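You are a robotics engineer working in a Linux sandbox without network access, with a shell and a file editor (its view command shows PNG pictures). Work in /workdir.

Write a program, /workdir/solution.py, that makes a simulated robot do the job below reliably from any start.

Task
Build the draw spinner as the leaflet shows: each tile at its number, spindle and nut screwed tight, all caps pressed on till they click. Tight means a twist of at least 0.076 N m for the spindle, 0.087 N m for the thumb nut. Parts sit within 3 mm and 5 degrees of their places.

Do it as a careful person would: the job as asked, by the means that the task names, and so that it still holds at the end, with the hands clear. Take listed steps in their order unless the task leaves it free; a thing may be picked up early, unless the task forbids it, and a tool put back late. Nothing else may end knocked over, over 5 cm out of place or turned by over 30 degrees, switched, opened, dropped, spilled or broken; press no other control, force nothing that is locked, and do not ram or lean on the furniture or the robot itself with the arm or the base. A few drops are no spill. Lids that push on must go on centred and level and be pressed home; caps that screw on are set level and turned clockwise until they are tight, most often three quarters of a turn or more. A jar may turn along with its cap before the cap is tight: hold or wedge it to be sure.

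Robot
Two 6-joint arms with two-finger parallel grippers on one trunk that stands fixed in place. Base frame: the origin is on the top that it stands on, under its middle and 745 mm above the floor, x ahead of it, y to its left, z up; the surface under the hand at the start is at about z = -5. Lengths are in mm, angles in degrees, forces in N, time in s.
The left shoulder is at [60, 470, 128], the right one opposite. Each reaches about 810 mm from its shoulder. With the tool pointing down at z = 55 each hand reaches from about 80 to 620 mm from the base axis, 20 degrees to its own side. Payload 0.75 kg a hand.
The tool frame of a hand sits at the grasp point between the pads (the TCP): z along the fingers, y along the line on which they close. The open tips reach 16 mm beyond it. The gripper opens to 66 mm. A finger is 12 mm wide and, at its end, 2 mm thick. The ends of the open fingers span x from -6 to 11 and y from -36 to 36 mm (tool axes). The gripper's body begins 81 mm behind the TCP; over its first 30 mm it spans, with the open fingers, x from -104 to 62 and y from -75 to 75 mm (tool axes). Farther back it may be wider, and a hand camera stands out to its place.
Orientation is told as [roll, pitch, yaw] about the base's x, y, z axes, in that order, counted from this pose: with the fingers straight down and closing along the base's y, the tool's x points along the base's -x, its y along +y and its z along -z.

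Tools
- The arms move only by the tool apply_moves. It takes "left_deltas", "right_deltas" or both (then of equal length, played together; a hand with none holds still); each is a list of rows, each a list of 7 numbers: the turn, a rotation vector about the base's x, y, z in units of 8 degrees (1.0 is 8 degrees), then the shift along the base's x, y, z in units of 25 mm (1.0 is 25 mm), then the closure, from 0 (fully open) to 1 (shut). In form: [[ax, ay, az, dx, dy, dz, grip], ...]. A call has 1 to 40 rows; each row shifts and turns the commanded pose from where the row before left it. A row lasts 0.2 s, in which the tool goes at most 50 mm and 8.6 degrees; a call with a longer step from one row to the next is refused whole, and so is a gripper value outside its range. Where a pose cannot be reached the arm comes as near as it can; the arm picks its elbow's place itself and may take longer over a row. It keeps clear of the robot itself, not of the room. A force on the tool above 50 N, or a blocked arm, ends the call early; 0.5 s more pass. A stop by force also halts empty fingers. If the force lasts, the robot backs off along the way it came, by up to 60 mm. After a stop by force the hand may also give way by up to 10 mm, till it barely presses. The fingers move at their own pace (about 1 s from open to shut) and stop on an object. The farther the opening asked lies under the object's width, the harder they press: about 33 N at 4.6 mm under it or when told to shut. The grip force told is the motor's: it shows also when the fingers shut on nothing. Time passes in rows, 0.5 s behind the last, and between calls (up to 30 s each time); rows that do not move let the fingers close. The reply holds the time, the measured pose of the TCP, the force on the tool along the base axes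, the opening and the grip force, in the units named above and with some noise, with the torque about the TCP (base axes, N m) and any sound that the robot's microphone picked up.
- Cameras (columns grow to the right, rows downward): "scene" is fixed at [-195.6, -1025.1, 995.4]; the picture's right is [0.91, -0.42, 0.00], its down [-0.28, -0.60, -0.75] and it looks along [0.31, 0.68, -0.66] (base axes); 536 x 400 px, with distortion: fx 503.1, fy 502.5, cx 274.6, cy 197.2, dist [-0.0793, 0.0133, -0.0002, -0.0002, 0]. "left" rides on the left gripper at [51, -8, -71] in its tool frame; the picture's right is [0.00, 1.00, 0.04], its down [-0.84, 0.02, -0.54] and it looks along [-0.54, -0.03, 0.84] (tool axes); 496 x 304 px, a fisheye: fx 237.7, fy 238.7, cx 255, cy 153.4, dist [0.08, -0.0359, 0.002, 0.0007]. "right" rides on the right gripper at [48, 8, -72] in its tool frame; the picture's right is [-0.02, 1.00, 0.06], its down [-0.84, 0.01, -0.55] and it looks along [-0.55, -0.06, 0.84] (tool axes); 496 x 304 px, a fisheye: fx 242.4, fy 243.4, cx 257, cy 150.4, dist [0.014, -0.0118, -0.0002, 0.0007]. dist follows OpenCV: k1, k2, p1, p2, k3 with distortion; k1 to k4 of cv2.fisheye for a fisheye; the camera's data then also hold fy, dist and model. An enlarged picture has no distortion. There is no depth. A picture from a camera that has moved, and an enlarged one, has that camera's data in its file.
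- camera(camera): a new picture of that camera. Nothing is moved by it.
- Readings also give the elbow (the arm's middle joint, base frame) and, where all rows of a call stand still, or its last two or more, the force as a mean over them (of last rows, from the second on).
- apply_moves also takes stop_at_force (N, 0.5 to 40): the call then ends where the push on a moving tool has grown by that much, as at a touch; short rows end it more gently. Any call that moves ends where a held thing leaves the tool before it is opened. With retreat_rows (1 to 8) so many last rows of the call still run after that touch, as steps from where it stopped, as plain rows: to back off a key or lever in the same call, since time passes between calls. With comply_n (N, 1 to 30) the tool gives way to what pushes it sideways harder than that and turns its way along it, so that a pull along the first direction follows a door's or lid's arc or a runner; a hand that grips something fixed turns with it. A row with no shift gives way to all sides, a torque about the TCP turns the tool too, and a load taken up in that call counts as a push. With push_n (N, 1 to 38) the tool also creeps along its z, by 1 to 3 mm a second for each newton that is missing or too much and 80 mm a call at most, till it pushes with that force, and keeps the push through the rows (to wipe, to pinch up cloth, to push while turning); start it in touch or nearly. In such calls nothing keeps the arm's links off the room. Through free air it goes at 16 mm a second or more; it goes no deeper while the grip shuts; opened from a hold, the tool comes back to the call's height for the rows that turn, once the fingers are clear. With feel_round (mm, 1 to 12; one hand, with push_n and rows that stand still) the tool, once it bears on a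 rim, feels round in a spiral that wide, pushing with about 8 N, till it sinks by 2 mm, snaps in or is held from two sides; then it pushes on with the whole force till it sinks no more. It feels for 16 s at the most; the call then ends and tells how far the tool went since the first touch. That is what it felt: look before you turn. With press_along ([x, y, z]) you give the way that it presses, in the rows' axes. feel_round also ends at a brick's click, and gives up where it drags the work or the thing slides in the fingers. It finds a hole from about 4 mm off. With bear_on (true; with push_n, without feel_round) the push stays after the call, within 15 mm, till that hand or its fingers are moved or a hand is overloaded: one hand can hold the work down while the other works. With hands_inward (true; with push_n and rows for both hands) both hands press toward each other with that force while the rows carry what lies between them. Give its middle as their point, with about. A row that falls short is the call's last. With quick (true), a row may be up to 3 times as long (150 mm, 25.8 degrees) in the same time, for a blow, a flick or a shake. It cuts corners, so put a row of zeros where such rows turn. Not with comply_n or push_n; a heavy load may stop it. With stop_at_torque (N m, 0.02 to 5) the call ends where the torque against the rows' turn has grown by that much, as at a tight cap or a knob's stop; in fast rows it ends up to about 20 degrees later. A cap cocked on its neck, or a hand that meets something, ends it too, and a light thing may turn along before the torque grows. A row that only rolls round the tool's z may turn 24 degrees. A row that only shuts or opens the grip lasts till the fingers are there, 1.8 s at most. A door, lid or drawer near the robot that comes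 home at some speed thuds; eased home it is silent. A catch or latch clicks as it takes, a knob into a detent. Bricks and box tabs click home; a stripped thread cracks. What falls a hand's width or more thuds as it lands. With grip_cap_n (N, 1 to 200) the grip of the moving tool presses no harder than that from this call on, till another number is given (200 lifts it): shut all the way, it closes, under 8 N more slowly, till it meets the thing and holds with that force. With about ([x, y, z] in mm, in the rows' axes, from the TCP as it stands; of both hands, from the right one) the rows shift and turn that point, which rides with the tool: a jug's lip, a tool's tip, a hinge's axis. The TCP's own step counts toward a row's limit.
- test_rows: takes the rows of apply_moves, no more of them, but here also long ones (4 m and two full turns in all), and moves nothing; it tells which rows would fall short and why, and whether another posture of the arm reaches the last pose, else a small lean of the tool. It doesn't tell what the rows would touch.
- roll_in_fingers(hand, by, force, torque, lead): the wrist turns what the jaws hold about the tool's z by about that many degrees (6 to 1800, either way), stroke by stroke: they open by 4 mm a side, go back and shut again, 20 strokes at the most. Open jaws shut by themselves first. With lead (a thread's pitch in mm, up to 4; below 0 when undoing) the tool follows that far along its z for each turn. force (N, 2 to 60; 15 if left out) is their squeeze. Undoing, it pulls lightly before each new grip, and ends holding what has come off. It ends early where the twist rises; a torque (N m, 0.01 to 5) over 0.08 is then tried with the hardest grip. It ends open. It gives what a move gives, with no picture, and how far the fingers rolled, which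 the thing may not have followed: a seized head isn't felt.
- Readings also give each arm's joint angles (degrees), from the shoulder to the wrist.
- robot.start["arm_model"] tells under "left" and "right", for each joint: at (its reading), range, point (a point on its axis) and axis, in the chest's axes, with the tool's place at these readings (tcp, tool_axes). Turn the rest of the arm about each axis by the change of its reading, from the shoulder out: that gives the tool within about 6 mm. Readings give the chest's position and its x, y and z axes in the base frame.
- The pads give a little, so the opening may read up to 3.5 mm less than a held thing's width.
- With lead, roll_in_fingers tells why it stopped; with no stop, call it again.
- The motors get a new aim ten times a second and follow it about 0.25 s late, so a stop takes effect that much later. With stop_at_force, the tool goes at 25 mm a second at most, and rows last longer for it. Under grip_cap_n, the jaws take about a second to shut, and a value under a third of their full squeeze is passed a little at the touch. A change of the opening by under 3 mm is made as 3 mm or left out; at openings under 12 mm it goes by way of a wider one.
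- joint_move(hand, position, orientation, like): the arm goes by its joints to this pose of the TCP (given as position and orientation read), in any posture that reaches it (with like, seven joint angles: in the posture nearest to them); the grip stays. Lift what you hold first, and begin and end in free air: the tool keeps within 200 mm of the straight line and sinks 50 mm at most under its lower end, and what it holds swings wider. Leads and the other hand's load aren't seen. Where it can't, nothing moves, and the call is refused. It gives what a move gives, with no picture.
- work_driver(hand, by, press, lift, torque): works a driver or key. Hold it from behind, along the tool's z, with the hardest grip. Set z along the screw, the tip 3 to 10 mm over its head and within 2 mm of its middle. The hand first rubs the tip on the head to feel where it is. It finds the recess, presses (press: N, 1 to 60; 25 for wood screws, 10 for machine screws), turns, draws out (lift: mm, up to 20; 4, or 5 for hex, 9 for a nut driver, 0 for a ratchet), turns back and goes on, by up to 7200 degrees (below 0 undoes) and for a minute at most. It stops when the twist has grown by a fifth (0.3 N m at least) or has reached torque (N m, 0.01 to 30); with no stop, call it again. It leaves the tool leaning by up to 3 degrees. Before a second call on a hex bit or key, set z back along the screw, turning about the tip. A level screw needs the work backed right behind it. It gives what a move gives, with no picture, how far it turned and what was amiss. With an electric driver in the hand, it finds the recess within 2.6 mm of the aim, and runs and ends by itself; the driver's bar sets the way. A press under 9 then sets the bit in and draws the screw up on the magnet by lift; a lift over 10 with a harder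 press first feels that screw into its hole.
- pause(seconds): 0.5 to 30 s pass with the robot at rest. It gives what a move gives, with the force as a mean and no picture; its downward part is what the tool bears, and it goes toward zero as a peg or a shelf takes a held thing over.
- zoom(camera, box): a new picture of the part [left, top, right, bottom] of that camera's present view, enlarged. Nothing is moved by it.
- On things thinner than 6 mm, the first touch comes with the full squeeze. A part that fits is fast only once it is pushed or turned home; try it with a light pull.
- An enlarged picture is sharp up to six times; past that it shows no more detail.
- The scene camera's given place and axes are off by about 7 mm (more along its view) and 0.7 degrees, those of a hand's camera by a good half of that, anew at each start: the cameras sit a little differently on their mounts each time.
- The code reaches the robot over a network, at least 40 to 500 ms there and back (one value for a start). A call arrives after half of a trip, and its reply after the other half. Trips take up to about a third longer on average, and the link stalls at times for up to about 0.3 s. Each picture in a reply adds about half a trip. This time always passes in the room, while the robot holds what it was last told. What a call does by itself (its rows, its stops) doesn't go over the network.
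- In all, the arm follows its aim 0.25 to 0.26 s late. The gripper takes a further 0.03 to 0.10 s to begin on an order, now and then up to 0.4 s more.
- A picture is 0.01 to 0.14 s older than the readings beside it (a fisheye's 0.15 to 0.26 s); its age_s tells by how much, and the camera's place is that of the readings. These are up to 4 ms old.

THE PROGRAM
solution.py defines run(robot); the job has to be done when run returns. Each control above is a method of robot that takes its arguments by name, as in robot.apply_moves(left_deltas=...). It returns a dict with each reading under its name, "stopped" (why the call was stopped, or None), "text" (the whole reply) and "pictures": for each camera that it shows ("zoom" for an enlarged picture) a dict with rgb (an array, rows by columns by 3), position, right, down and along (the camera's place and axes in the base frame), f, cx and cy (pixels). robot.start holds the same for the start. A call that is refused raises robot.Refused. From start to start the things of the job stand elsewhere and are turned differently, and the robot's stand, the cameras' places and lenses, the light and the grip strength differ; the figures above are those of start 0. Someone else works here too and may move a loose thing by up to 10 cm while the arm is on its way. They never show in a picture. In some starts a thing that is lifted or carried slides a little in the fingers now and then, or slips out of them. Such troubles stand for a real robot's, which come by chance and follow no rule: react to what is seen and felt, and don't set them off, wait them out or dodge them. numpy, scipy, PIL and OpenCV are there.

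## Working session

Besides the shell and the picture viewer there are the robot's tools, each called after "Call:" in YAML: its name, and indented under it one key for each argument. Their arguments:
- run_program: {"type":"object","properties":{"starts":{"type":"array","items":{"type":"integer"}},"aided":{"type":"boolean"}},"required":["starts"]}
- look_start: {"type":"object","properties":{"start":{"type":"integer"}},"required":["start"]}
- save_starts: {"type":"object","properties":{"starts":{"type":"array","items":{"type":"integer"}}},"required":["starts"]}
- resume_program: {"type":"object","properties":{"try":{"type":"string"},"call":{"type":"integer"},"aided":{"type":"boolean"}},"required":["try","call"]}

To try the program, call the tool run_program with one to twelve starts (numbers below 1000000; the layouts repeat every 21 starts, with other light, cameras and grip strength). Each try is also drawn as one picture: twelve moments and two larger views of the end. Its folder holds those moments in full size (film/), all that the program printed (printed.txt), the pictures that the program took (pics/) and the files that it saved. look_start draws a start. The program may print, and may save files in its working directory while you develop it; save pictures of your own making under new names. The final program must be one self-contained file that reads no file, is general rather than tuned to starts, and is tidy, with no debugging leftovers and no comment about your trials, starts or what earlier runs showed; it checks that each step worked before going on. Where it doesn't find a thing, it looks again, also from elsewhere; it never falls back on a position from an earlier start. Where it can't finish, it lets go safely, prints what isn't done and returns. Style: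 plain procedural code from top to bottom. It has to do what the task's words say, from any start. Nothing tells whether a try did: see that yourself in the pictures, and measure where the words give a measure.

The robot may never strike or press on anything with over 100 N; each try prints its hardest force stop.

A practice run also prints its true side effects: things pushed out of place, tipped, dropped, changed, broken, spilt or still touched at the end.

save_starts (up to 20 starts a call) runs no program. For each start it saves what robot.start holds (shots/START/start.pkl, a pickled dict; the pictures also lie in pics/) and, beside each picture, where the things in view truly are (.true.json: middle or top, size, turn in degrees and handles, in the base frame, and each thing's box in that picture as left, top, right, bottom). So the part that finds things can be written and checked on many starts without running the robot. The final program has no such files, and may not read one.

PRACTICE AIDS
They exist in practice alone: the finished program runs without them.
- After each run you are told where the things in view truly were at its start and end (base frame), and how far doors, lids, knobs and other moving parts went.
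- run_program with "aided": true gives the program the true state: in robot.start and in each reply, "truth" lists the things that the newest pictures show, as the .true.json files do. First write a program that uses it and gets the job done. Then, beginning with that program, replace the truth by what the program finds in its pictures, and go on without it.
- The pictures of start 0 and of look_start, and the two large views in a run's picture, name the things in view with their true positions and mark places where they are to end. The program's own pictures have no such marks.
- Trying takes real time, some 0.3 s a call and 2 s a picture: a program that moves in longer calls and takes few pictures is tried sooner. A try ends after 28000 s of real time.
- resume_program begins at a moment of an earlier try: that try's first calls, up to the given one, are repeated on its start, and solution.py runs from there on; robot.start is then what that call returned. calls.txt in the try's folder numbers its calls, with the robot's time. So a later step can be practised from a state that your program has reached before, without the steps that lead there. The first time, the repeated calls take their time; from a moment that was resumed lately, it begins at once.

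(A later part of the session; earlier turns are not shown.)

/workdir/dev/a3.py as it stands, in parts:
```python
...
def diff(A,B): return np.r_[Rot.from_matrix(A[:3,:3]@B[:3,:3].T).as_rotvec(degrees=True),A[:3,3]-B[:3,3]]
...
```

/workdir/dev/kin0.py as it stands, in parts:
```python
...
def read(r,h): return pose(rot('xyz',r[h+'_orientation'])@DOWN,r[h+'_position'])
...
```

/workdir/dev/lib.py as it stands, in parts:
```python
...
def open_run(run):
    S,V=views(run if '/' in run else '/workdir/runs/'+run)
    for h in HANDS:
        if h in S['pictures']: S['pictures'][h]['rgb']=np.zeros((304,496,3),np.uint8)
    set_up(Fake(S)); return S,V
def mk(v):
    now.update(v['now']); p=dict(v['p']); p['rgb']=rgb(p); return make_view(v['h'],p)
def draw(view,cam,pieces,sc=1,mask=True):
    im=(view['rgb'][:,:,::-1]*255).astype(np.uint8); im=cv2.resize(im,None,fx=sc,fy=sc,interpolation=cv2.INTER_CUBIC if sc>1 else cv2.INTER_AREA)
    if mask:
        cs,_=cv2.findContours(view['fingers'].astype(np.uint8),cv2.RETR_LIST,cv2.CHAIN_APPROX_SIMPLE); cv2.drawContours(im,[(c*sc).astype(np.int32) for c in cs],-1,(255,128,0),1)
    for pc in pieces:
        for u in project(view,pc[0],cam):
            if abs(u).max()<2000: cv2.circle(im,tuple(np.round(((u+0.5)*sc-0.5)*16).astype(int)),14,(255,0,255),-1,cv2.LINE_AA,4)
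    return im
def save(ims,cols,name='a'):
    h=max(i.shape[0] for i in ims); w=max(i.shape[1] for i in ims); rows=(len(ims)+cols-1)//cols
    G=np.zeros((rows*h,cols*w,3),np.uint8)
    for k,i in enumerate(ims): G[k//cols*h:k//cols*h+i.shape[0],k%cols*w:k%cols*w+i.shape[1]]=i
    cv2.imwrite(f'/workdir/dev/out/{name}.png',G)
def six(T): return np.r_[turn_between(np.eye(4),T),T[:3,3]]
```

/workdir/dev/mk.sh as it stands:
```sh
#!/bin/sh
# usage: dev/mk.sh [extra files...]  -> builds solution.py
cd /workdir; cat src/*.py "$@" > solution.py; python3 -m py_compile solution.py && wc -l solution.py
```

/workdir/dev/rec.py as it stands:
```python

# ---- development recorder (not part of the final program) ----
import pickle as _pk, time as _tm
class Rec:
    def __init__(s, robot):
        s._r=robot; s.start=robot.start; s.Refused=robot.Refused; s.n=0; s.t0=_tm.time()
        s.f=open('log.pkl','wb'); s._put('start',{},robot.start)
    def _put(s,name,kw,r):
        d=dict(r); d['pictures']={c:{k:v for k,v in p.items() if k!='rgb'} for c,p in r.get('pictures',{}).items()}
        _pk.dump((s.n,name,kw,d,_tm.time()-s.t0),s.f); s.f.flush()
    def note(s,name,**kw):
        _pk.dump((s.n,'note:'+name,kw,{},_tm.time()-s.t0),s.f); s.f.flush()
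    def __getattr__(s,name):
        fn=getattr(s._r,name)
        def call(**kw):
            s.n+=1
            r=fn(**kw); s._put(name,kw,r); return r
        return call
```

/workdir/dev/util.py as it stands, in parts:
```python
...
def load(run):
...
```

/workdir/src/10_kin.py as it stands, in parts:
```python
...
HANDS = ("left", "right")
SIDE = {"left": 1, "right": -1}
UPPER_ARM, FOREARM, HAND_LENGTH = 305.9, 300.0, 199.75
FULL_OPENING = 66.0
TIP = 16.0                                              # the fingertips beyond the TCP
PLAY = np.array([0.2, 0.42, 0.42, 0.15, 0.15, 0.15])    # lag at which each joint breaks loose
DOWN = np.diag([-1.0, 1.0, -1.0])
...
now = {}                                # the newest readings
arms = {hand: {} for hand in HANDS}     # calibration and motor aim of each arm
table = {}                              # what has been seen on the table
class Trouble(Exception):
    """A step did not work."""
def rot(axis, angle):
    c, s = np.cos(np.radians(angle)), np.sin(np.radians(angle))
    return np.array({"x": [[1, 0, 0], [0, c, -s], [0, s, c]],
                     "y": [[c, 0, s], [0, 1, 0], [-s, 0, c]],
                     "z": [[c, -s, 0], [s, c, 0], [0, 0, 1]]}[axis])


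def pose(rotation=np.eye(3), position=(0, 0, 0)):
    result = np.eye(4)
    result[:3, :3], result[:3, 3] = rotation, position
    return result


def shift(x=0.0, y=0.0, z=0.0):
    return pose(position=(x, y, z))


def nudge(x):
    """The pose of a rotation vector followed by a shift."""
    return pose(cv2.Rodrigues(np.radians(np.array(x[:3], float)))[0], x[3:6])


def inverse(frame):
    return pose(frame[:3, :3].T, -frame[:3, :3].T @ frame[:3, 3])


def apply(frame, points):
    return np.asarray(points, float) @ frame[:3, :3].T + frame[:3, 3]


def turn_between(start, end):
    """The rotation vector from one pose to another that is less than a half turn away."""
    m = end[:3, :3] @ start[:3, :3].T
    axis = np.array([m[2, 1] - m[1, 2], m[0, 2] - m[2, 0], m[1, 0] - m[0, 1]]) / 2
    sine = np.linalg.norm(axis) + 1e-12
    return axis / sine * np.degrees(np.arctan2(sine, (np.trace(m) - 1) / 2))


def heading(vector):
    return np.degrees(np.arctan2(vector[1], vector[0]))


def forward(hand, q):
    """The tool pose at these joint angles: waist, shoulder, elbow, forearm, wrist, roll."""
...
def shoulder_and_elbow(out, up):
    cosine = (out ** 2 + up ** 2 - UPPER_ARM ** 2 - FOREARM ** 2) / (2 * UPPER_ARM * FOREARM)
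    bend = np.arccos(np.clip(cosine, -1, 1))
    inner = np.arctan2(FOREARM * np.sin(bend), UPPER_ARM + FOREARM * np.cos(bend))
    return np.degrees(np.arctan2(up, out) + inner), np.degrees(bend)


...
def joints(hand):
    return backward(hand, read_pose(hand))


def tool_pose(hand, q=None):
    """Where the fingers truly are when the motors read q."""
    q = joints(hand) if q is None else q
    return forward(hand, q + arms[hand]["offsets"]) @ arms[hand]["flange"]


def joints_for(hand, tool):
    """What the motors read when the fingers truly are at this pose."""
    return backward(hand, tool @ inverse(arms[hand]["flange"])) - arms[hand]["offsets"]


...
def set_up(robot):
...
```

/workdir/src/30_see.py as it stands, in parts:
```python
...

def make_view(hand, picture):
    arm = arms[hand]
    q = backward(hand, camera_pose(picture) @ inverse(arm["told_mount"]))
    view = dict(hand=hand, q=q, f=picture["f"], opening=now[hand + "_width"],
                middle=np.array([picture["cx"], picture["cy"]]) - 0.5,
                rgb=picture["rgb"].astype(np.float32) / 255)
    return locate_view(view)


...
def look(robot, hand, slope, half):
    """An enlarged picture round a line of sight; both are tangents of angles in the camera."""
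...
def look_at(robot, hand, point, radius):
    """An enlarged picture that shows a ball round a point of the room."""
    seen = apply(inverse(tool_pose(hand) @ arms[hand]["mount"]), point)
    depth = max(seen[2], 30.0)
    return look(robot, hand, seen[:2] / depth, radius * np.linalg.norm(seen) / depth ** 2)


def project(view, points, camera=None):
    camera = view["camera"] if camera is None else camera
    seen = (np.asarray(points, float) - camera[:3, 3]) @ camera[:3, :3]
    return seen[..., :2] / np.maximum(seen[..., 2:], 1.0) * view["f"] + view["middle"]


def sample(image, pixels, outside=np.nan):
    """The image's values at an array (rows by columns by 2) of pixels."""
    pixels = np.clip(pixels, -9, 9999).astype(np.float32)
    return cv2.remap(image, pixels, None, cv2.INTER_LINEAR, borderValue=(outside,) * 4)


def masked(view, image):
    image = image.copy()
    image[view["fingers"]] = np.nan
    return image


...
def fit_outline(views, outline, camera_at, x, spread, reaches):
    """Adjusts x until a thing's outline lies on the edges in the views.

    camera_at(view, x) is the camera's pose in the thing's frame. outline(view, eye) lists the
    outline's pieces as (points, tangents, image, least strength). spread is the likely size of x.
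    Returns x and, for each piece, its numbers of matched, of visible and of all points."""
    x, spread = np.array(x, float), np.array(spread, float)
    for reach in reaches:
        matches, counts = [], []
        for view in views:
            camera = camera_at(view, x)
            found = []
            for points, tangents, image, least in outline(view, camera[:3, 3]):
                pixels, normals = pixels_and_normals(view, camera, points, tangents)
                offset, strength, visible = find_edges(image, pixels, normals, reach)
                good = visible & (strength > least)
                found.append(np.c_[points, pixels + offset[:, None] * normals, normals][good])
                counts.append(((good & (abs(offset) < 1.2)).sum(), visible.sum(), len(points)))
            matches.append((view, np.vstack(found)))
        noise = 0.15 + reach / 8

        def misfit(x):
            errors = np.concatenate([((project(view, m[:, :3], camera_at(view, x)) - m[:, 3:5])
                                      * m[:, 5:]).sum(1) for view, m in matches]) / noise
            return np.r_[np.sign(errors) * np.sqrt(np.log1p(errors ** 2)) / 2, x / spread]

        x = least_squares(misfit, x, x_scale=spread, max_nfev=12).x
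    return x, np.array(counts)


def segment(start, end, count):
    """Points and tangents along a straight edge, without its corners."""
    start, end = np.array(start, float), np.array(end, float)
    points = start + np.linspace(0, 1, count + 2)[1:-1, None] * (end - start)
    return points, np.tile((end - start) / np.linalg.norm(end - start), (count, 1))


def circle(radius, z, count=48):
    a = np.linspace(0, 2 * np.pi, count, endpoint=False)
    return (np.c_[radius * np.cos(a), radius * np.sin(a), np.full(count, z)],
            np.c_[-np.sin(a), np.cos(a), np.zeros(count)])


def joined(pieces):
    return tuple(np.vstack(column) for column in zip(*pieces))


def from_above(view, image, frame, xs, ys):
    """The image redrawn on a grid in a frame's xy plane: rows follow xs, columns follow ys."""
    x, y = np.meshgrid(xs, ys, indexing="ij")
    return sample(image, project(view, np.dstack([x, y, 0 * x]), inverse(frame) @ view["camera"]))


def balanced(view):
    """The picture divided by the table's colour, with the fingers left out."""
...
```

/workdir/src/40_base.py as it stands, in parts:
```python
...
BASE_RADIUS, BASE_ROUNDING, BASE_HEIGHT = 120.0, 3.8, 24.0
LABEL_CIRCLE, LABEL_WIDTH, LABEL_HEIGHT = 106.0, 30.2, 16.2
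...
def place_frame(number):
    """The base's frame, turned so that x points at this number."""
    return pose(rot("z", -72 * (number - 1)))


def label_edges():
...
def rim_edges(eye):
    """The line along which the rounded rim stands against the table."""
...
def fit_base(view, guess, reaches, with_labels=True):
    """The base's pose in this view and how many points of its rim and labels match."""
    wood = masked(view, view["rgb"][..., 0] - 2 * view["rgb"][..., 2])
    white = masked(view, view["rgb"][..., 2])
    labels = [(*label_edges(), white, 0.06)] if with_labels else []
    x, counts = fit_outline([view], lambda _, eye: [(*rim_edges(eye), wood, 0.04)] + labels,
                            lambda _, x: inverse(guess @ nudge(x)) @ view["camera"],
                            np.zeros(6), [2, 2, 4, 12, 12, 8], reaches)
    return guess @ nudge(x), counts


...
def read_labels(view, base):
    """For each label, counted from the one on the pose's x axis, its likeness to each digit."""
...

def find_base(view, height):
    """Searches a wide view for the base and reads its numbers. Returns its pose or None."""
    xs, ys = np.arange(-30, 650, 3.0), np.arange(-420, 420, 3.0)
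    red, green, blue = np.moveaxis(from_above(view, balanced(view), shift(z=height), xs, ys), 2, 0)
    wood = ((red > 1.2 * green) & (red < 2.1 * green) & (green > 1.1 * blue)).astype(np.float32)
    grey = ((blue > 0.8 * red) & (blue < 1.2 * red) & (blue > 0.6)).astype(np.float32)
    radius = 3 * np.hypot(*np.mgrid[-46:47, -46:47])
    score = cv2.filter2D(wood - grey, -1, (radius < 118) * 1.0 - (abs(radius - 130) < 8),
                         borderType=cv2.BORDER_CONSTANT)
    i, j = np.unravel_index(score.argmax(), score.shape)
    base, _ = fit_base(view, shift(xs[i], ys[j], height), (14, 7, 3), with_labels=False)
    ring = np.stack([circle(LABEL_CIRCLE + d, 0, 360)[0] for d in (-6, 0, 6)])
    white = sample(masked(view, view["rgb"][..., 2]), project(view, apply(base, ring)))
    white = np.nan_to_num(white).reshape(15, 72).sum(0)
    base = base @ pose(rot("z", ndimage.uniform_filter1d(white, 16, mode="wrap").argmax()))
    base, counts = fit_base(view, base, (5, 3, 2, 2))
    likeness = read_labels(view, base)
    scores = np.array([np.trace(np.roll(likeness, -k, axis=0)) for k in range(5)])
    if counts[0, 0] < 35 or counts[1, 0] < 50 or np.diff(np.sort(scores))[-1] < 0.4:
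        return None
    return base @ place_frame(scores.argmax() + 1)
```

View /workdir/dev/out/a.png

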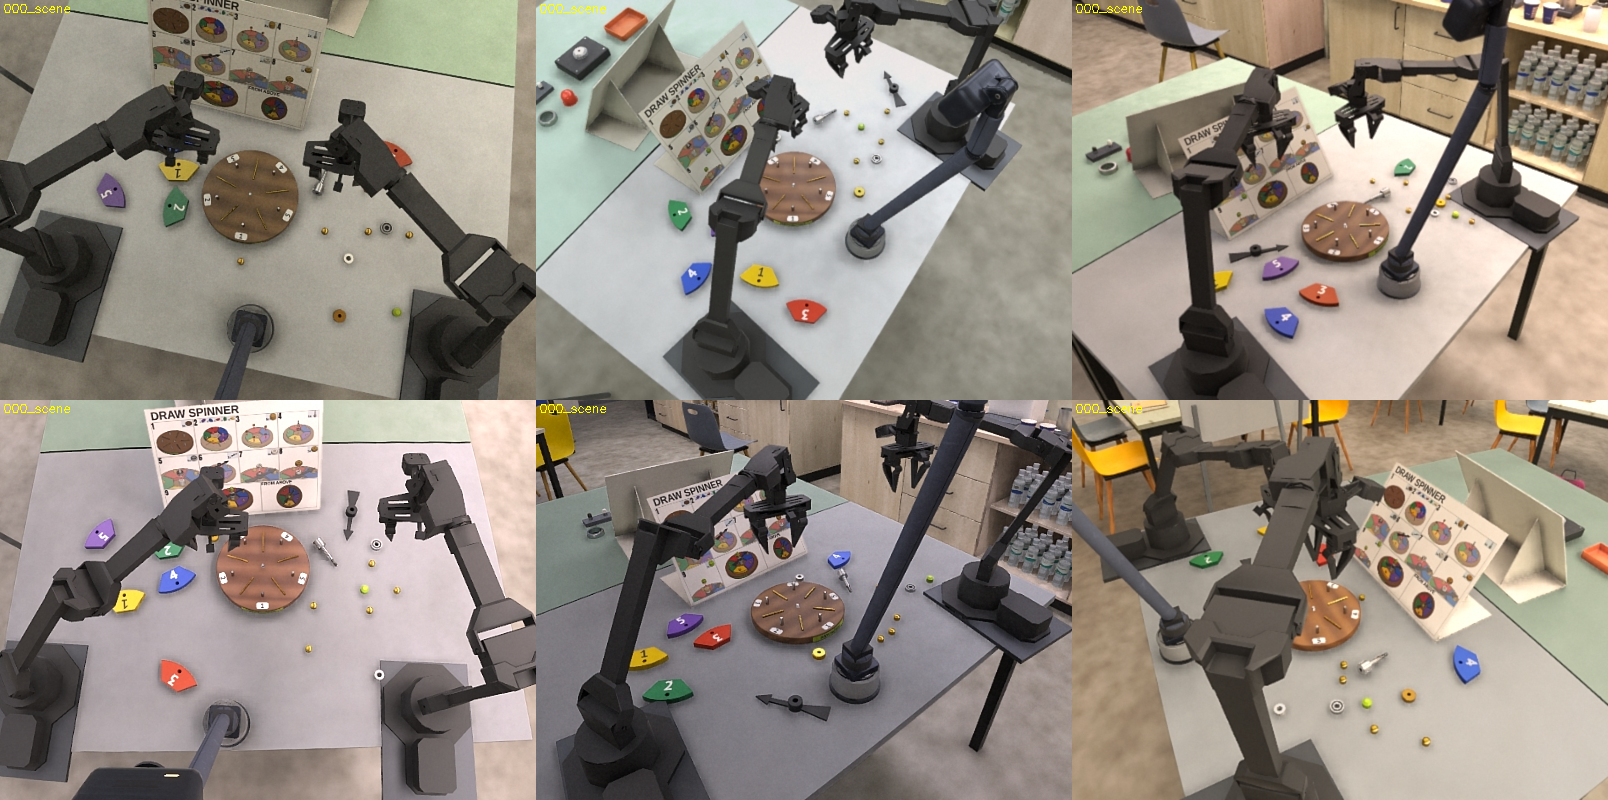

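```bash
cd /workdir && cat > src/20_move.py <<'E'
# ---------------------------------------------------------------- moving

def joint_path(start, end, count):
    """Joint angles along which the wrist swings round the shoulder and rises evenly."""
    def polar(q):
        lift, fore = np.radians([q[1], q[1] - q[2]])
        return [q[0], UPPER_ARM * np.cos(lift) + FOREARM * np.cos(fore),
                UPPER_ARM * np.sin(lift) + FOREARM * np.sin(fore), q[3], q[4] + q[2] - q[1], q[5]]

    path = np.linspace(polar(start), polar(end), count + 1)
    path[:, 1], path[:, 2] = shoulder_and_elbow(path[:, 1], path[:, 2])
    path[:, 4] += path[:, 1] - path[:, 2]
    return path


def rows_through(hand, aims):
    tools = [forward(hand, q) for q in [arms[hand]["aim"], *aims]]
    return np.array([(*turn_between(a, b) / 8, *(b - a)[:3, 3] / 25, arms[hand]["closure"])
                     for a, b in zip(tools, tools[1:])])


def drive(robot, hand, aims, **options):
    """Gives the motors these aims one after the other and lets the arm come to rest."""
    rows = rows_through(hand, [*aims, aims[-1]]).tolist()
    for first in range(0, len(rows), 40):
        now.update(robot.apply_moves(**{hand + "_deltas": rows[first:first + 40]}, **options))
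        if now["stopped"]:
            arms[hand]["aim"] = joints(hand)
            return False
    arms[hand]["aim"] = aims[-1]
    return True


def move(robot, hand, tool, step=35.0):
    """Takes the fingers to a pose through free air, aiming each joint ahead by its play."""
    start, end = joints(hand), joints_for(hand, tool)
    for count in itertools.count(1):
        path = joint_path(start, end, count)
        aims = path[1:] + PLAY * np.clip(np.diff(path, axis=0) * count / 0.1, -1, 1)
        turns, shifts = np.linalg.norm(rows_through(hand, aims)[:, :6].reshape(-1, 2, 3), axis=2).T
        if turns.max() < 1.05 and shifts.max() < 1.95 and shifts.mean() < step / 25:
            break
    if not drive(robot, hand, aims):
        raise Trouble(f"the {hand} arm was stopped: {now['stopped']}")
    reached = joints(hand)
    arms[hand]["goal"] = tool
    arms[hand]["aim"] = reached + np.where(abs(reached - start) > 0.25, aims[-1] - end,
                                           np.clip(aims[-1] - reached, -PLAY, PLAY))


def settle(robot, hand, tool, tolerance=0.6):
    """Comes down to a nearby pose until it is met, each joint arriving from the same side."""
    goal = joints_for(hand, tool)
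    rise = joints_for(hand, shift(z=5) @ tool) - goal
    ahead = np.where(rise > 0, -PLAY, PLAY)
    aim = goal + ahead
    for gain in (1, 0.6, 0.5, 0.4, 0.4):
        back = rise - 2.6 * ahead
        drive(robot, hand, [aim + share * back for share in (1, 1, 0.5, 0.25, 0.1, 0)])
        miss = apply(tool_pose(hand), TIPS) - apply(tool, TIPS)
        if np.hypot(*miss[:2]) < tolerance and abs(miss[2]) < 2 * tolerance:
            break
        aim = aim + gain * np.clip(goal - joints(hand), -1, 1)
    arms[hand]["goal"] = tool


def go_on(robot, hand, tool, step=3.0, **options):
    """Leads the motors on from the last goal to this one, whatever the fingers meet."""
    change = joints_for(hand, tool) - joints_for(hand, arms[hand]["goal"])
    count = int(np.linalg.norm((tool - arms[hand]["goal"])[:3, 3]) / step + abs(change).max() / 6) + 1
    arms[hand]["goal"] = tool
    aim = arms[hand]["aim"]
    return drive(robot, hand, joint_path(aim, aim + change, count)[1:], **options)


def set_fingers(robot, hand, opening, **options):
    arms[hand]["closure"] = float(np.clip(1 - opening / FULL_OPENING, 0, 1))
    drive(robot, hand, [arms[hand]["aim"]] * 2, **options)


E
python3 - <<'E'
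import re
p='/workdir/src/10_kin.py'; s=open(p).read()
s=s.replace("TIP = 16.0                                              # the fingertips beyond the TCP","TIPS = np.array([3.9, 0.0, 16.1])                       # midway between the fingertips, tool frame")
open(p,'w').write(s)
p='/workdir/src/30_see.py'; s=open(p).read()
s=s.replace("""def make_view(hand""","""# One finger in the tool frame, y counted from its pad: its outline as the camera sees it, and
# two convex pieces that cover it generously.
FINGER_OUTLINE = np.array([(13.98, 13.43, -10), (8.85, 1.56, 16.25), (8.89, -0.03, 16.25),
                           (-1.05, -0.12, 16.02), (-17.53, 4.5, -29)])
FINGER_PIECES = [
    np.array([*itertools.product((-1.8, 9.6), (-0.8, 2.3), [16.8]),
              *itertools.product((-18.5, 19), (2.5, 23.5), [-29])]),
    np.array([*itertools.product((-19, 22), (2.5, 55), [-27]),
              *itertools.product((-34, 26), (4, 55), [-70])])]


def make_view(hand""")
s=s.replace("outline(view, camera[:3, 3])","outline(view, camera)").replace("outline(view, eye) lists the","outline(view, camera) lists the")
open(p,'w').write(s)
p='/workdir/src/40_base.py'; s=open(p).read()
s=s.replace("lambda _, eye: [(*rim_edges(eye), wood, 0.04)] + labels,","\n                            lambda _, camera: [(*rim_edges(camera[:3, 3]), wood, 0.04)] + labels,").replace("[view], \n","[view],\n")
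open(p,'w').write(s)
E
cat > src/45_cal.py <<'E'
# ---------------------------------------------------------------- calibration

def upright_tool(x, y, z, yaw=0.0):
    return pose(rot("z", yaw) @ DOWN, (x, y, z))


def finger_edges(view, _):
    corners = FINGER_OUTLINE + [0, view["opening"] / 2, 0]
    points, tangents = joined([segment(a, b, count)
                               for a, b, count in zip(corners, corners[1:], (14, 1, 6, 20))])
    dark = -np.minimum(view["rgb"].mean(2), 0.6)
    return [(points * [1, side, 1], tangents * [side, 1, side], dark, 0.03) for side in (1, -1)]


def calibrate_camera(robot, hand):
    """Finds the camera's true place on the hand from the fingers' outline at three openings."""
    views = []
    for opening in (20, 43, FULL_OPENING):
        set_fingers(robot, hand, opening)
        views.append(look_at(robot, hand, apply(tool_pose(hand), TIPS - [0, 0, 10]), 48))
    told = arms[hand]["told_mount"]
    x, counts = fit_outline(views, finger_edges, lambda _, x: told @ nudge(x), np.zeros(6),
                            [0.35] * 3 + [5] * 3, (50, 30, 15, 8, 4, 2, 2))
    if counts[:, 0].sum() < 0.7 * counts[:, 2].sum():
        return False
    arms[hand]["mount"] = told @ nudge(x)
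    return True


def calibrate_arms(sightings):
    """Finds the joints' offsets with which all sightings of the base agree, and the base."""
    first, corners = sightings[0][1], circle(100, 0, 4)[0]
    in_tool = [inverse(view["tool"]) @ base for view, base in sightings]

    def adopt(x):
        table["base"] = pose(rot("z", x[3]), x[:3])
        table["z"] = x[2] - BASE_HEIGHT
        for hand, own in zip(HANDS, x[4:].reshape(2, 11)):
            arms[hand].update(flange=nudge(own[:6]), offsets=np.r_[own[6:], 0])

    def misfit(x):
        adopt(x)
        errors = np.ravel([apply(tool_pose(view["hand"], view["q"]) @ seen, corners)
                           - apply(table["base"], corners)
                           for (view, _), seen in zip(sightings, in_tool)]) / 0.4
        spread = [0.3, 0.3, 3, 1, 1, 1, 1.2, 0.7, 0.7, 2.5, 2] * 2
        return np.r_[errors / (1 + errors ** 2) ** 0.25, x[4:] / spread]

    adopt(least_squares(misfit, np.r_[first[:3, 3], heading(first[:, 0]), np.zeros(22)]).x)


def sight_base(robot, hand, base):
    """Looks at the base from several sides. Returns each view with the base's pose in it."""
    sightings = []
    shoulder = arms[hand]["shoulder"]
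    way, distance = heading(base[:3, 3] - shoulder), np.hypot(*(base[:3, 3] - shoulder)[:2])
    for nearer, aside, height, roll in ((0, 0, 200, 0), (150, 0, 200, 0), (0, -10, 170, 70),
                                        (0, 2, 170, 150), (0, 5, 170, -50), (0, 0, 150, -130)):
        bearing = way + aside * -SIDE[hand]
        x, y, _ = shoulder + rot("z", bearing)[:, 0] * (min(distance, 535) - nearer)
        move(robot, hand, upright_tool(x, y, height, bearing + roll * SIDE[hand]))
        view = look_at(robot, hand, base[:3, 3], 1.2 * BASE_RADIUS)
        found = find_base(view, base[2, 3])
        if found is not None:
            sightings.append((view, found))
    return sightings


E
cat > dev/ex5.py <<'E'
def run(robot):
    robot=Rec(robot); set_up(robot)
    for h in HANDS:
        move(robot,h,upright_tool(*tool_pose(h)[:2,3],250)); move(robot,h,upright_tool(330,400*SIDE[h],240))
        ok=calibrate_camera(robot,h); robot.note('cam',ok=ok,h=h,mount=arms[h]['mount'])
    sightings=[]; base=None
    for h in HANDS:
        s=SIDE[h]
        for x,y,z in ((470,330,260),(330,480,260),(200,270,260),(300,130,240)):
            move(robot,h,upright_tool(x,y*s,z))
            for side in (-1,1):
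                look(robot,h,(0.55*side,-0.45),0.65); robot.note('survey')
        if base is None: base=find_base(look(robot,h,(0,-0.45),1.2),19); robot.note('first')
        sightings+=sight_base(robot,h,base)
        move(robot,h,upright_tool(330,400*s,240))
    calibrate_arms(sightings); robot.note('cal',arms={h:{k:v for k,v in arms[h].items() if k!='lens'} for h in HANDS},table=table)
    print(len(sightings),table['base'][:3,3].round(1),robot.start['truth'][0]['foot_top_z'][0])
E
dev/mk.sh dev/rec.py dev/ex5.py
```

```text
582 solution.py
```

Call:
run_program:
  starts: [12,13,14,19]
  aided: true

```text
start 12: the program crashed; ended at 28 s after 29 calls; force stops 0; side effects: none; picture: runs/011_start12/film.png
truly, at the start (base frame, mm): yellow team tile middle [459.0, 317.0, 7.0], turned 1.0 degrees; green team tile middle [519.0, 111.0, 7.0], turned -90.0 degrees; red team tile middle [173.0, 348.0, 7.0], turned 133.0 degrees; blue team tile middle [164.0, 109.0, 7.0], turned -2.0 degrees; purple team tile middle [451.0, -417.0, 7.0], turned -35.0 degrees; ball bearing middle [211.0, -380.0, 5.0], turned 90.0 degrees; spinner arrow middle [417.0, 174.0, 10.0], turned -134.0 degrees; white spacer middle [320.0, -295.0, 5.0], turned 101.0 degrees; brass stud cap middle [237.0, -212.0, 7.0], turned 174.0 degrees; brass stud cap middle [198.0, -281.0, 7.0], turned -30.0 degrees; brass stud cap middle [441.0, -207.0, 7.0], turned 6.0 degrees; brass stud cap middle [132.0, -333.0, 7.0], turned -172.0 degrees; brass stud cap middle [186.0, -58.0, 7.0], turned 15.0 degrees; spindle middle [370.0, -238.0, 10.0], turned 10.0 degrees; thumb nut middle [442.0, -520.0, 6.0], turned -128.0 degrees; green end cap middle [197.0, -425.0, 8.0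], turned 1.0 degrees
truly, at the end (base frame, mm): yellow team tile middle [459.0, 317.0, 7.0], turned 1.0 degrees; green team tile middle [519.0, 111.0, 7.0], turned -90.0 degrees; red team tile middle [173.0, 348.0, 7.0], turned 133.0 degrees; blue team tile middle [164.0, 109.0, 7.0], turned -2.0 degrees; purple team tile middle [451.0, -417.0, 7.0], turned -35.0 degrees; ball bearing middle [211.0, -380.0, 5.0], turned 90.0 degrees; spinner arrow middle [417.0, 174.0, 10.0], turned -134.0 degrees; white spacer middle [320.0, -295.0, 5.0], turned 101.0 degrees; brass stud cap middle [237.0, -212.0, 7.0], turned 174.0 degrees; brass stud cap middle [198.0, -281.0, 7.0], turned -30.0 degrees; brass stud cap middle [441.0, -207.0, 7.0], turned 6.0 degrees; brass stud cap middle [132.0, -333.0, 7.0], turned -172.0 degrees; brass stud cap middle [186.0, -58.0, 7.0], turned 15.0 degrees; spindle middle [370.0, -238.0, 10.0], turned 10.0 degrees; thumb nut middle [442.0, -520.0, 6.0], turned -128.0 degrees; green end cap middle [197.0, -425.0, 8.0], turned 1.0 degrees
Traceback (most recent call last):
  File "solution.py", line 579, in run
    sightings+=sight_base(robot,h,base)
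               ~~~~~~~~~~^^^^^^^^^^^^^^
  File "solution.py", line 535, in sight_base
    way, distance = heading(base[:3, 3] - shoulder), np.hypot(*(base[:3, 3] - shoulder)[:2])
                            ~~~~^^^^^^^
TypeError: 'NoneType' object is not subscriptable

start 13: the program ran to its end; ended at 89 s after 67 calls; force stops 0; side effects: none; picture: runs/011_start13/film.png
truly, at the start (base frame, mm): yellow team tile middle [308.0, 367.0, -2.0], turned -102.0 degrees; green team tile middle [183.0, 349.0, -2.0], turned -114.0 degrees; red team tile middle [293.0, 200.0, -2.0], turned 100.0 degrees; blue team tile middle [439.0, -266.0, -2.0], turned -63.0 degrees; purple team tile middle [383.0, 250.0, -2.0], turned -76.0 degrees; ball bearing middle [204.0, -347.0, -4.0], turned 50.0 degrees; spinner arrow middle [21.0, 144.0, 1.0], turned 41.0 degrees; white spacer middle [415.0, -109.0, -4.0], turned -135.0 degrees; brass stud cap middle [80.0, -137.0, -3.0], turned 82.0 degrees; brass stud cap middle [86.0, -177.0, -3.0], turned -120.0 degrees; brass stud cap middle [122.0, -225.0, -3.0], turned 11.0 degrees; brass stud cap middle [253.0, -272.0, -3.0], turned 17.0 degrees; brass stud cap middle [316.0, -388.0, -3.0], turned 106.0 degrees; spindle middle [321.0, -207.0, 0.0], turned 164.0 degrees; thumb nut middle [114.0, 17.0, -3.0], turned 139.0 degrees; green end cap middle [205.0, -425.0, -1.0], turned -46.0 degrees
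truly, at the end (base frame, mm): yellow team tile middle [308.0, 367.0, -2.0], turned -102.0 degrees; green team tile middle [183.0, 349.0, -2.0], turned -114.0 degrees; red team tile middle [293.0, 200.0, -2.0], turned 100.0 degrees; blue team tile middle [439.0, -266.0, -2.0], turned -63.0 degrees; purple team tile middle [383.0, 250.0, -2.0], turned -76.0 degrees; ball bearing middle [204.0, -347.0, -4.0], turned 50.0 degrees; spinner arrow middle [21.0, 144.0, 1.0], turned 41.0 degrees; white spacer middle [415.0, -109.0, -4.0], turned -135.0 degrees; brass stud cap middle [80.0, -137.0, -3.0], turned 82.0 degrees; brass stud cap middle [86.0, -177.0, -3.0], turned -120.0 degrees; brass stud cap middle [122.0, -225.0, -3.0], turned 11.0 degrees; brass stud cap middle [253.0, -272.0, -3.0], turned 17.0 degrees; brass stud cap middle [316.0, -388.0, -3.0], turned 106.0 degrees; spindle middle [321.0, -207.0, 0.0], turned 164.0 degrees; thumb nut middle [114.0, 17.0, -3.0], turned 139.0 degrees; green end cap middle [205.0, -425.0, -1.0], turned -46.0 degrees
12 [276.  -16.9  17.6] -9.0

start 14: the program ran to its end; ended at 102 s after 67 calls; force stops 0; side effects: none; picture: runs/011_start14/film.png
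truly, at the start (base frame, mm): yellow team tile middle [153.0, -234.0, 4.0], turned -86.0 degrees; green team tile middle [242.0, 243.0, 4.0], turned 66.0 degrees; red team tile middle [456.0, 458.0, 4.0], turned -165.0 degrees; blue team tile middle [115.0, 185.0, 4.0], turned 5.0 degrees; purple team tile middle [413.0, 215.0, 4.0], turned 48.0 degrees; ball bearing middle [427.0, -184.0, 2.0], turned -151.0 degrees; spinner arrow middle [54.0, 293.0, 7.0], turned 26.0 degrees; white spacer middle [329.0, -439.0, 2.0], turned 49.0 degrees; brass stud cap middle [105.0, -132.0, 4.0], turned 144.0 degrees; brass stud cap middle [376.0, -291.0, 4.0], turned 11.0 degrees; brass stud cap middle [301.0, -473.0, 4.0], turned -26.0 degrees; brass stud cap middle [337.0, -246.0, 4.0], turned -53.0 degrees; brass stud cap middle [453.0, -240.0, 4.0], turned -94.0 degrees; spindle middle [500.0, -149.0, 41.0], turned -65.0 degrees; thumb nut middle [419.0, -277.0, 3.0], turned -85.0 degrees; green end cap middle [302.0, -368.0, 6.0], turned -155.0 degrees
truly, at the end (base frame, mm): yellow team tile middle [153.0, -234.0, 4.0], turned -86.0 degrees; green team tile middle [242.0, 243.0, 4.0], turned 66.0 degrees; red team tile middle [456.0, 458.0, 4.0], turned -165.0 degrees; blue team tile middle [115.0, 185.0, 4.0], turned 5.0 degrees; purple team tile middle [413.0, 215.0, 4.0], turned 48.0 degrees; ball bearing middle [427.0, -184.0, 2.0], turned -151.0 degrees; spinner arrow middle [54.0, 293.0, 7.0], turned 26.0 degrees; white spacer middle [329.0, -439.0, 2.0], turned 49.0 degrees; brass stud cap middle [105.0, -132.0, 4.0], turned 144.0 degrees; brass stud cap middle [376.0, -291.0, 4.0], turned 11.0 degrees; brass stud cap middle [301.0, -473.0, 4.0], turned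 -26.0 degrees; brass stud cap middle [337.0, -246.0, 4.0], turned -53.0 degrees; spindle middle [500.0, -149.0, 41.0], turned -65.0 degrees; thumb nut middle [419.0, -277.0, 3.0], turned -85.0 degrees; green end cap middle [302.0, -368.0, 6.0], turned -155.0 degrees; leaflet middle [626.0, 129.0, 130.0], turned -81.0 degrees
12 [345.9  12.3  22. ] -3.0

start 19: the program crashed; ended at 38 s after 29 calls; force stops 0; side effects: none; picture: runs/011_start19/film.png
truly, at the start (base frame, mm): yellow team tile middle [429.0, 261.0, 7.0], turned 43.0 degrees; green team tile middle [154.0, 98.0, 7.0], turned 121.0 degrees; red team tile middle [458.0, 152.0, 7.0], turned -86.0 degrees; blue team tile middle [126.0, 308.0, 7.0], turned 45.0 degrees; purple team tile middle [471.0, -551.0, 7.0], turned -36.0 degrees; ball bearing middle [188.0, -524.0, 5.0], turned -55.0 degrees; spinner arrow middle [345.0, 133.0, 10.0], turned -103.0 degrees; white spacer middle [280.0, -372.0, 5.0], turned 112.0 degrees; brass stud cap middle [217.0, -318.0, 6.0], turned 91.0 degrees; brass stud cap middle [289.0, -296.0, 6.0], turned -71.0 degrees; brass stud cap middle [240.0, -396.0, 6.0], turned 82.0 degrees; brass stud cap middle [487.0, -245.0, 6.0], turned 6.0 degrees; spindle middle [407.0, -266.0, 9.0], turned -165.0 degrees; thumb nut middle [328.0, -360.0, 6.0], turned -96.0 degrees; green end cap middle [181.0, -369.0, 8.0], turned -50.0 degrees; spinner base middle [331.0, -128.0, 23.0], turned -47.0 degrees
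truly, at the end (base frame, mm): yellow team tile middle [429.0, 261.0, 7.0], turned 43.0 degrees; green team tile middle [154.0, 98.0, 7.0], turned 121.0 degrees; red team tile middle [458.0, 152.0, 7.0], turned -86.0 degrees; blue team tile middle [126.0, 308.0, 7.0], turned 45.0 degrees; purple team tile middle [471.0, -551.0, 7.0], turned -36.0 degrees; ball bearing middle [188.0, -524.0, 5.0], turned -55.0 degrees; spinner arrow middle [345.0, 133.0, 10.0], turned -103.0 degrees; white spacer middle [280.0, -372.0, 5.0], turned 112.0 degrees; brass stud cap middle [217.0, -318.0, 6.0], turned 91.0 degrees; brass stud cap middle [289.0, -296.0, 6.0], turned -71.0 degrees; brass stud cap middle [552.0, -348.0, 6.0], turned -67.0 degrees; brass stud cap middle [240.0, -396.0, 6.0], turned 82.0 degrees; brass stud cap middle [487.0, -245.0, 6.0], turned 6.0 degrees; spindle middle [407.0, -266.0, 9.0], turned -165.0 degrees; thumb nut middle [328.0, -360.0, 6.0], turned -96.0 degrees; green end cap middle [181.0, -369.0, 8.0], turned -50.0 degrees
Traceback (most recent call last):
  File "solution.py", line 579, in run
    sightings+=sight_base(robot,h,base)
               ~~~~~~~~~~^^^^^^^^^^^^^^
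  File "solution.py", line 535, in sight_base
    way, distance = heading(base[:3, 3] - shoulder), np.hypot(*(base[:3, 3] - shoulder)[:2])
                            ~~~~^^^^^^^
TypeError: 'NoneType' object is not subscriptable
```

```bash
cd /workdir && python3 - <<'E'
p='/workdir/src/40_base.py'; s=open(p).read()
i=s.index('def find_base')
s=s[:i]+'''def spot_base(views, height):
    """Roughly where the views show a wooden disc of the base's size."""
    xs, ys = np.arange(-30, 650, 3.0), np.arange(-420, 420, 3.0)
    votes = np.zeros((len(xs), len(ys)))
    for view in views:
        flat = from_above(view, balanced(view), shift(z=height), xs, ys)
        red, green, blue = np.moveaxis(flat, 2, 0)
        votes += (red > 1.2 * green) & (red < 2.1 * green) & (green > 1.1 * blue)
        votes -= (blue > 0.8 * red) & (blue < 1.2 * red) & (blue > 0.6)
    radius = 3 * np.hypot(*np.mgrid[-46:47, -46:47])
    disc = (radius < BASE_RADIUS - 2) * 1.0 - (abs(radius - BASE_RADIUS - 10) < 8)
    score = cv2.filter2D(np.sign(votes), -1, disc, borderType=cv2.BORDER_CONSTANT)
    i, j = np.unravel_index(score.argmax(), score.shape)
    return shift(xs[i], ys[j], height)


def find_base(view, height):
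    """Searches a view for the bare base and reads its numbers. Returns its pose or None."""
    base, _ = fit_base(view, spot_base([view], height), (14, 7, 3), with_labels=False)
    ring = np.stack([circle(LABEL_CIRCLE + d, 0, 360)[0] for d in (-6, 0, 6)])
    white = sample(masked(view, view["rgb"][..., 2]), project(view, apply(base, ring)))
    white = np.nan_to_num(white).reshape(15, 72).sum(0)
    base = base @ pose(rot("z", ndimage.uniform_filter1d(white, 16, mode="wrap").argmax()))
    base, counts = fit_base(view, base, (5, 3, 2, 2))
    likeness = read_labels(view, base)
    scores = np.array([np.trace(np.roll(likeness, -k, axis=0)) for k in range(5)])
    if counts[0, 0] < 35 or counts[1, 0] < 50 or np.diff(np.sort(scores))[-1] < 0.3:
        return None
    return base @ place_frame(scores.argmax() + 1)


'''
open(p,'w').write(s)
E
cd dev; cat > c5.py <<'E'
from lib import *
ims=[];pat=[[] for _ in range(5)]
for st in (13,14):
    S,V=open_run(f'011_start{st}')
    for n,name,kw,r,t in load(f'011_start{st}'):
        if name=='note:cal':
            for h in HANDS: arms[h].update(kw['arms'][h]); print(arms[h]['offsets'],six(arms[h]['flange']),six(inverse(arms[h]['told_mount'])@arms[h]['mount']))
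            table.update(kw['table'])
    for v in V:
        w=mk(v)
        if v['tag']=='' and abs(w['tool'][1,3])<300:
            B=find_base(w,20); B,c=fit_base(w,B,(2,)); lk=read_labels(w,B); sc=np.sort([np.trace(np.roll(lk,-k,axis=0)) for k in range(5)])
            print(v['h'],c[:,:2].ravel(),'%.2f'%(sc[-1]-sc[-2]),six(inverse(table['base'])@B),int(w['f']))
            cam=inverse(B)@w['camera']
            if st==13 and len(ims)<6: ims.append(draw(w,cam,[label_edges(),rim_edges(cam[:3,3])]))
            g=np.linspace(-8,8,96)
            for k in range(5):
                p=from_above(w,masked(w,w['rgb'][...,2]),B@place_frame(k+1),LABEL_CIRCLE+g,g)
                if not np.isnan(p).any(): pat[k].append(p/p.max())
P=np.hstack([np.median(p,axis=0) for p in pat]); np.save('out/digits.npy',P)
ims.append(np.dstack([(P*255).astype(np.uint8)]*3))
save(ims,4)
E
python3 c5.py
```

```text
[ 1.01 -0.16 -0.18 -0.99  1.14  0.  ] [ 0.19  0.08  0.98 -0.51 -0.56 -0.05] [ 0.05  0.6   0.07  2.39  0.3  10.48]
[-0.68 -0.37 -0.64  2.78 -0.75  0.  ] [-0.08 -0.13 -1.5  -0.5   0.12  0.17] [-0.08  0.13  0.04  6.05  1.63 -2.91]
left [ 97 100 115 131] 0.78 [ 0.02 -0.02  0.09  0.14 -0.07  0.19] 379
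left [ 58  65 116 126] 0.79 [-0.   -0.06 -0.07  0.2   0.11 -0.38] 538
left [ 84  91 100 112] 0.96 [ 0.    0.13  0.07 -0.03 -0.11 -0.21] 183
left [ 85  89 104 122] 0.79 [-0.21 -0.    0.17 -0.11 -0.23  0.03] 335
left [ 92  98  91 120] 0.62 [ 0.11 -0.16  0.04 -0.03  0.11  0.6 ] 297
left [ 76  87 114 127] 0.80 [-0.06 -0.1  -0.05 -0.13  0.39 -0.06] 295
right [ 88  93 122 123] 0.79 [-0.09  0.02 -0.12 -0.12  0.34  0.28] 359
right [ 59  59 129 132] 1.08 [-0.04 -0.08 -0.01  0.43 -0.05 -0.3 ] 557
right [ 88  89 103 105] 0.50 [ 0.25 -0.06 -0.1  -0.05  0.08 -0.41] 169
right [ 92  93 123 124] 0.82 [ 0.16 -0.1  -0.28 -0.81 -0.24  0.16] 326
right [ 88  89 117 120] 0.79 [-0.2  -0.18 -0.05  0.   -0.27  0.39] 280
right [ 78  80 123 127] 0.84 [ 0.06 -0.37  0.02  0.1  -0.15 -0.13] 284
[ 0.05 -0.37 -0.5  -0.17  0.07  0.  ] [ 0.19 -0.12 -2.47 -0.54  0.12  0.22] [-0.18  0.39  0.17  3.44  3.9   0.73]
[ 0.68 -0.18 -0.22 -1.76 -0.59  0.  ] [-0.11 -0.14 -1.07 -0.2  -0.   -0.72] [-0.11 -0.3  -0.27  1.24  0.34  6.82]
left [100 100 139 139] 1.13 [ 0.04 -0.07 -0.02  0.01  0.28 -0.17] 388
left [ 58  58 110 115] 0.93 [-0.07 -0.09 -0.08 -0.29 -0.17  0.09] 543
left [ 93  94 111 112] 1.03 [ 0.01 -0.08 -0.04  0.01 -0.3  -0.08] 206
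left [ 86  89 103 103] 0.59 [ 0.15 -0.07  0.03  0.03  0.69  0.06] 354
left [ 91  93 131 131] 1.14 [-0.02 -0.12 -0.05  0.43 -0.17  0.14] 291
left [ 82  82 104 105] 0.55 [ 0.04 -0.08 -0.05  0.02 -0.04  0.03] 310
right [ 89  89 110 111] 0.54 [-0.05  0.07  0.03  0.01 -0.06 -0.07] 362
right [ 70  72 131 134] 1.13 [ 0.02  0.03  0.01 -0.    0.06  0.01] 560
right [78 78 82 84] 0.53 [ 0.04  0.04  0.01 -0.2   0.1   0.19] 156
right [ 87  89 131 131] 0.79 [ 0.06  0.03  0.02 -0.   -0.04 -0.26] 269
right [ 87  87 124 126] 0.81 [-0.01  0.03  0.05  0.21  0.38 -0.01] 262
right [ 78  80 116 116] 0.64 [-0.05  0.04  0.03 -0.01 -0.24  0.09] 232
```

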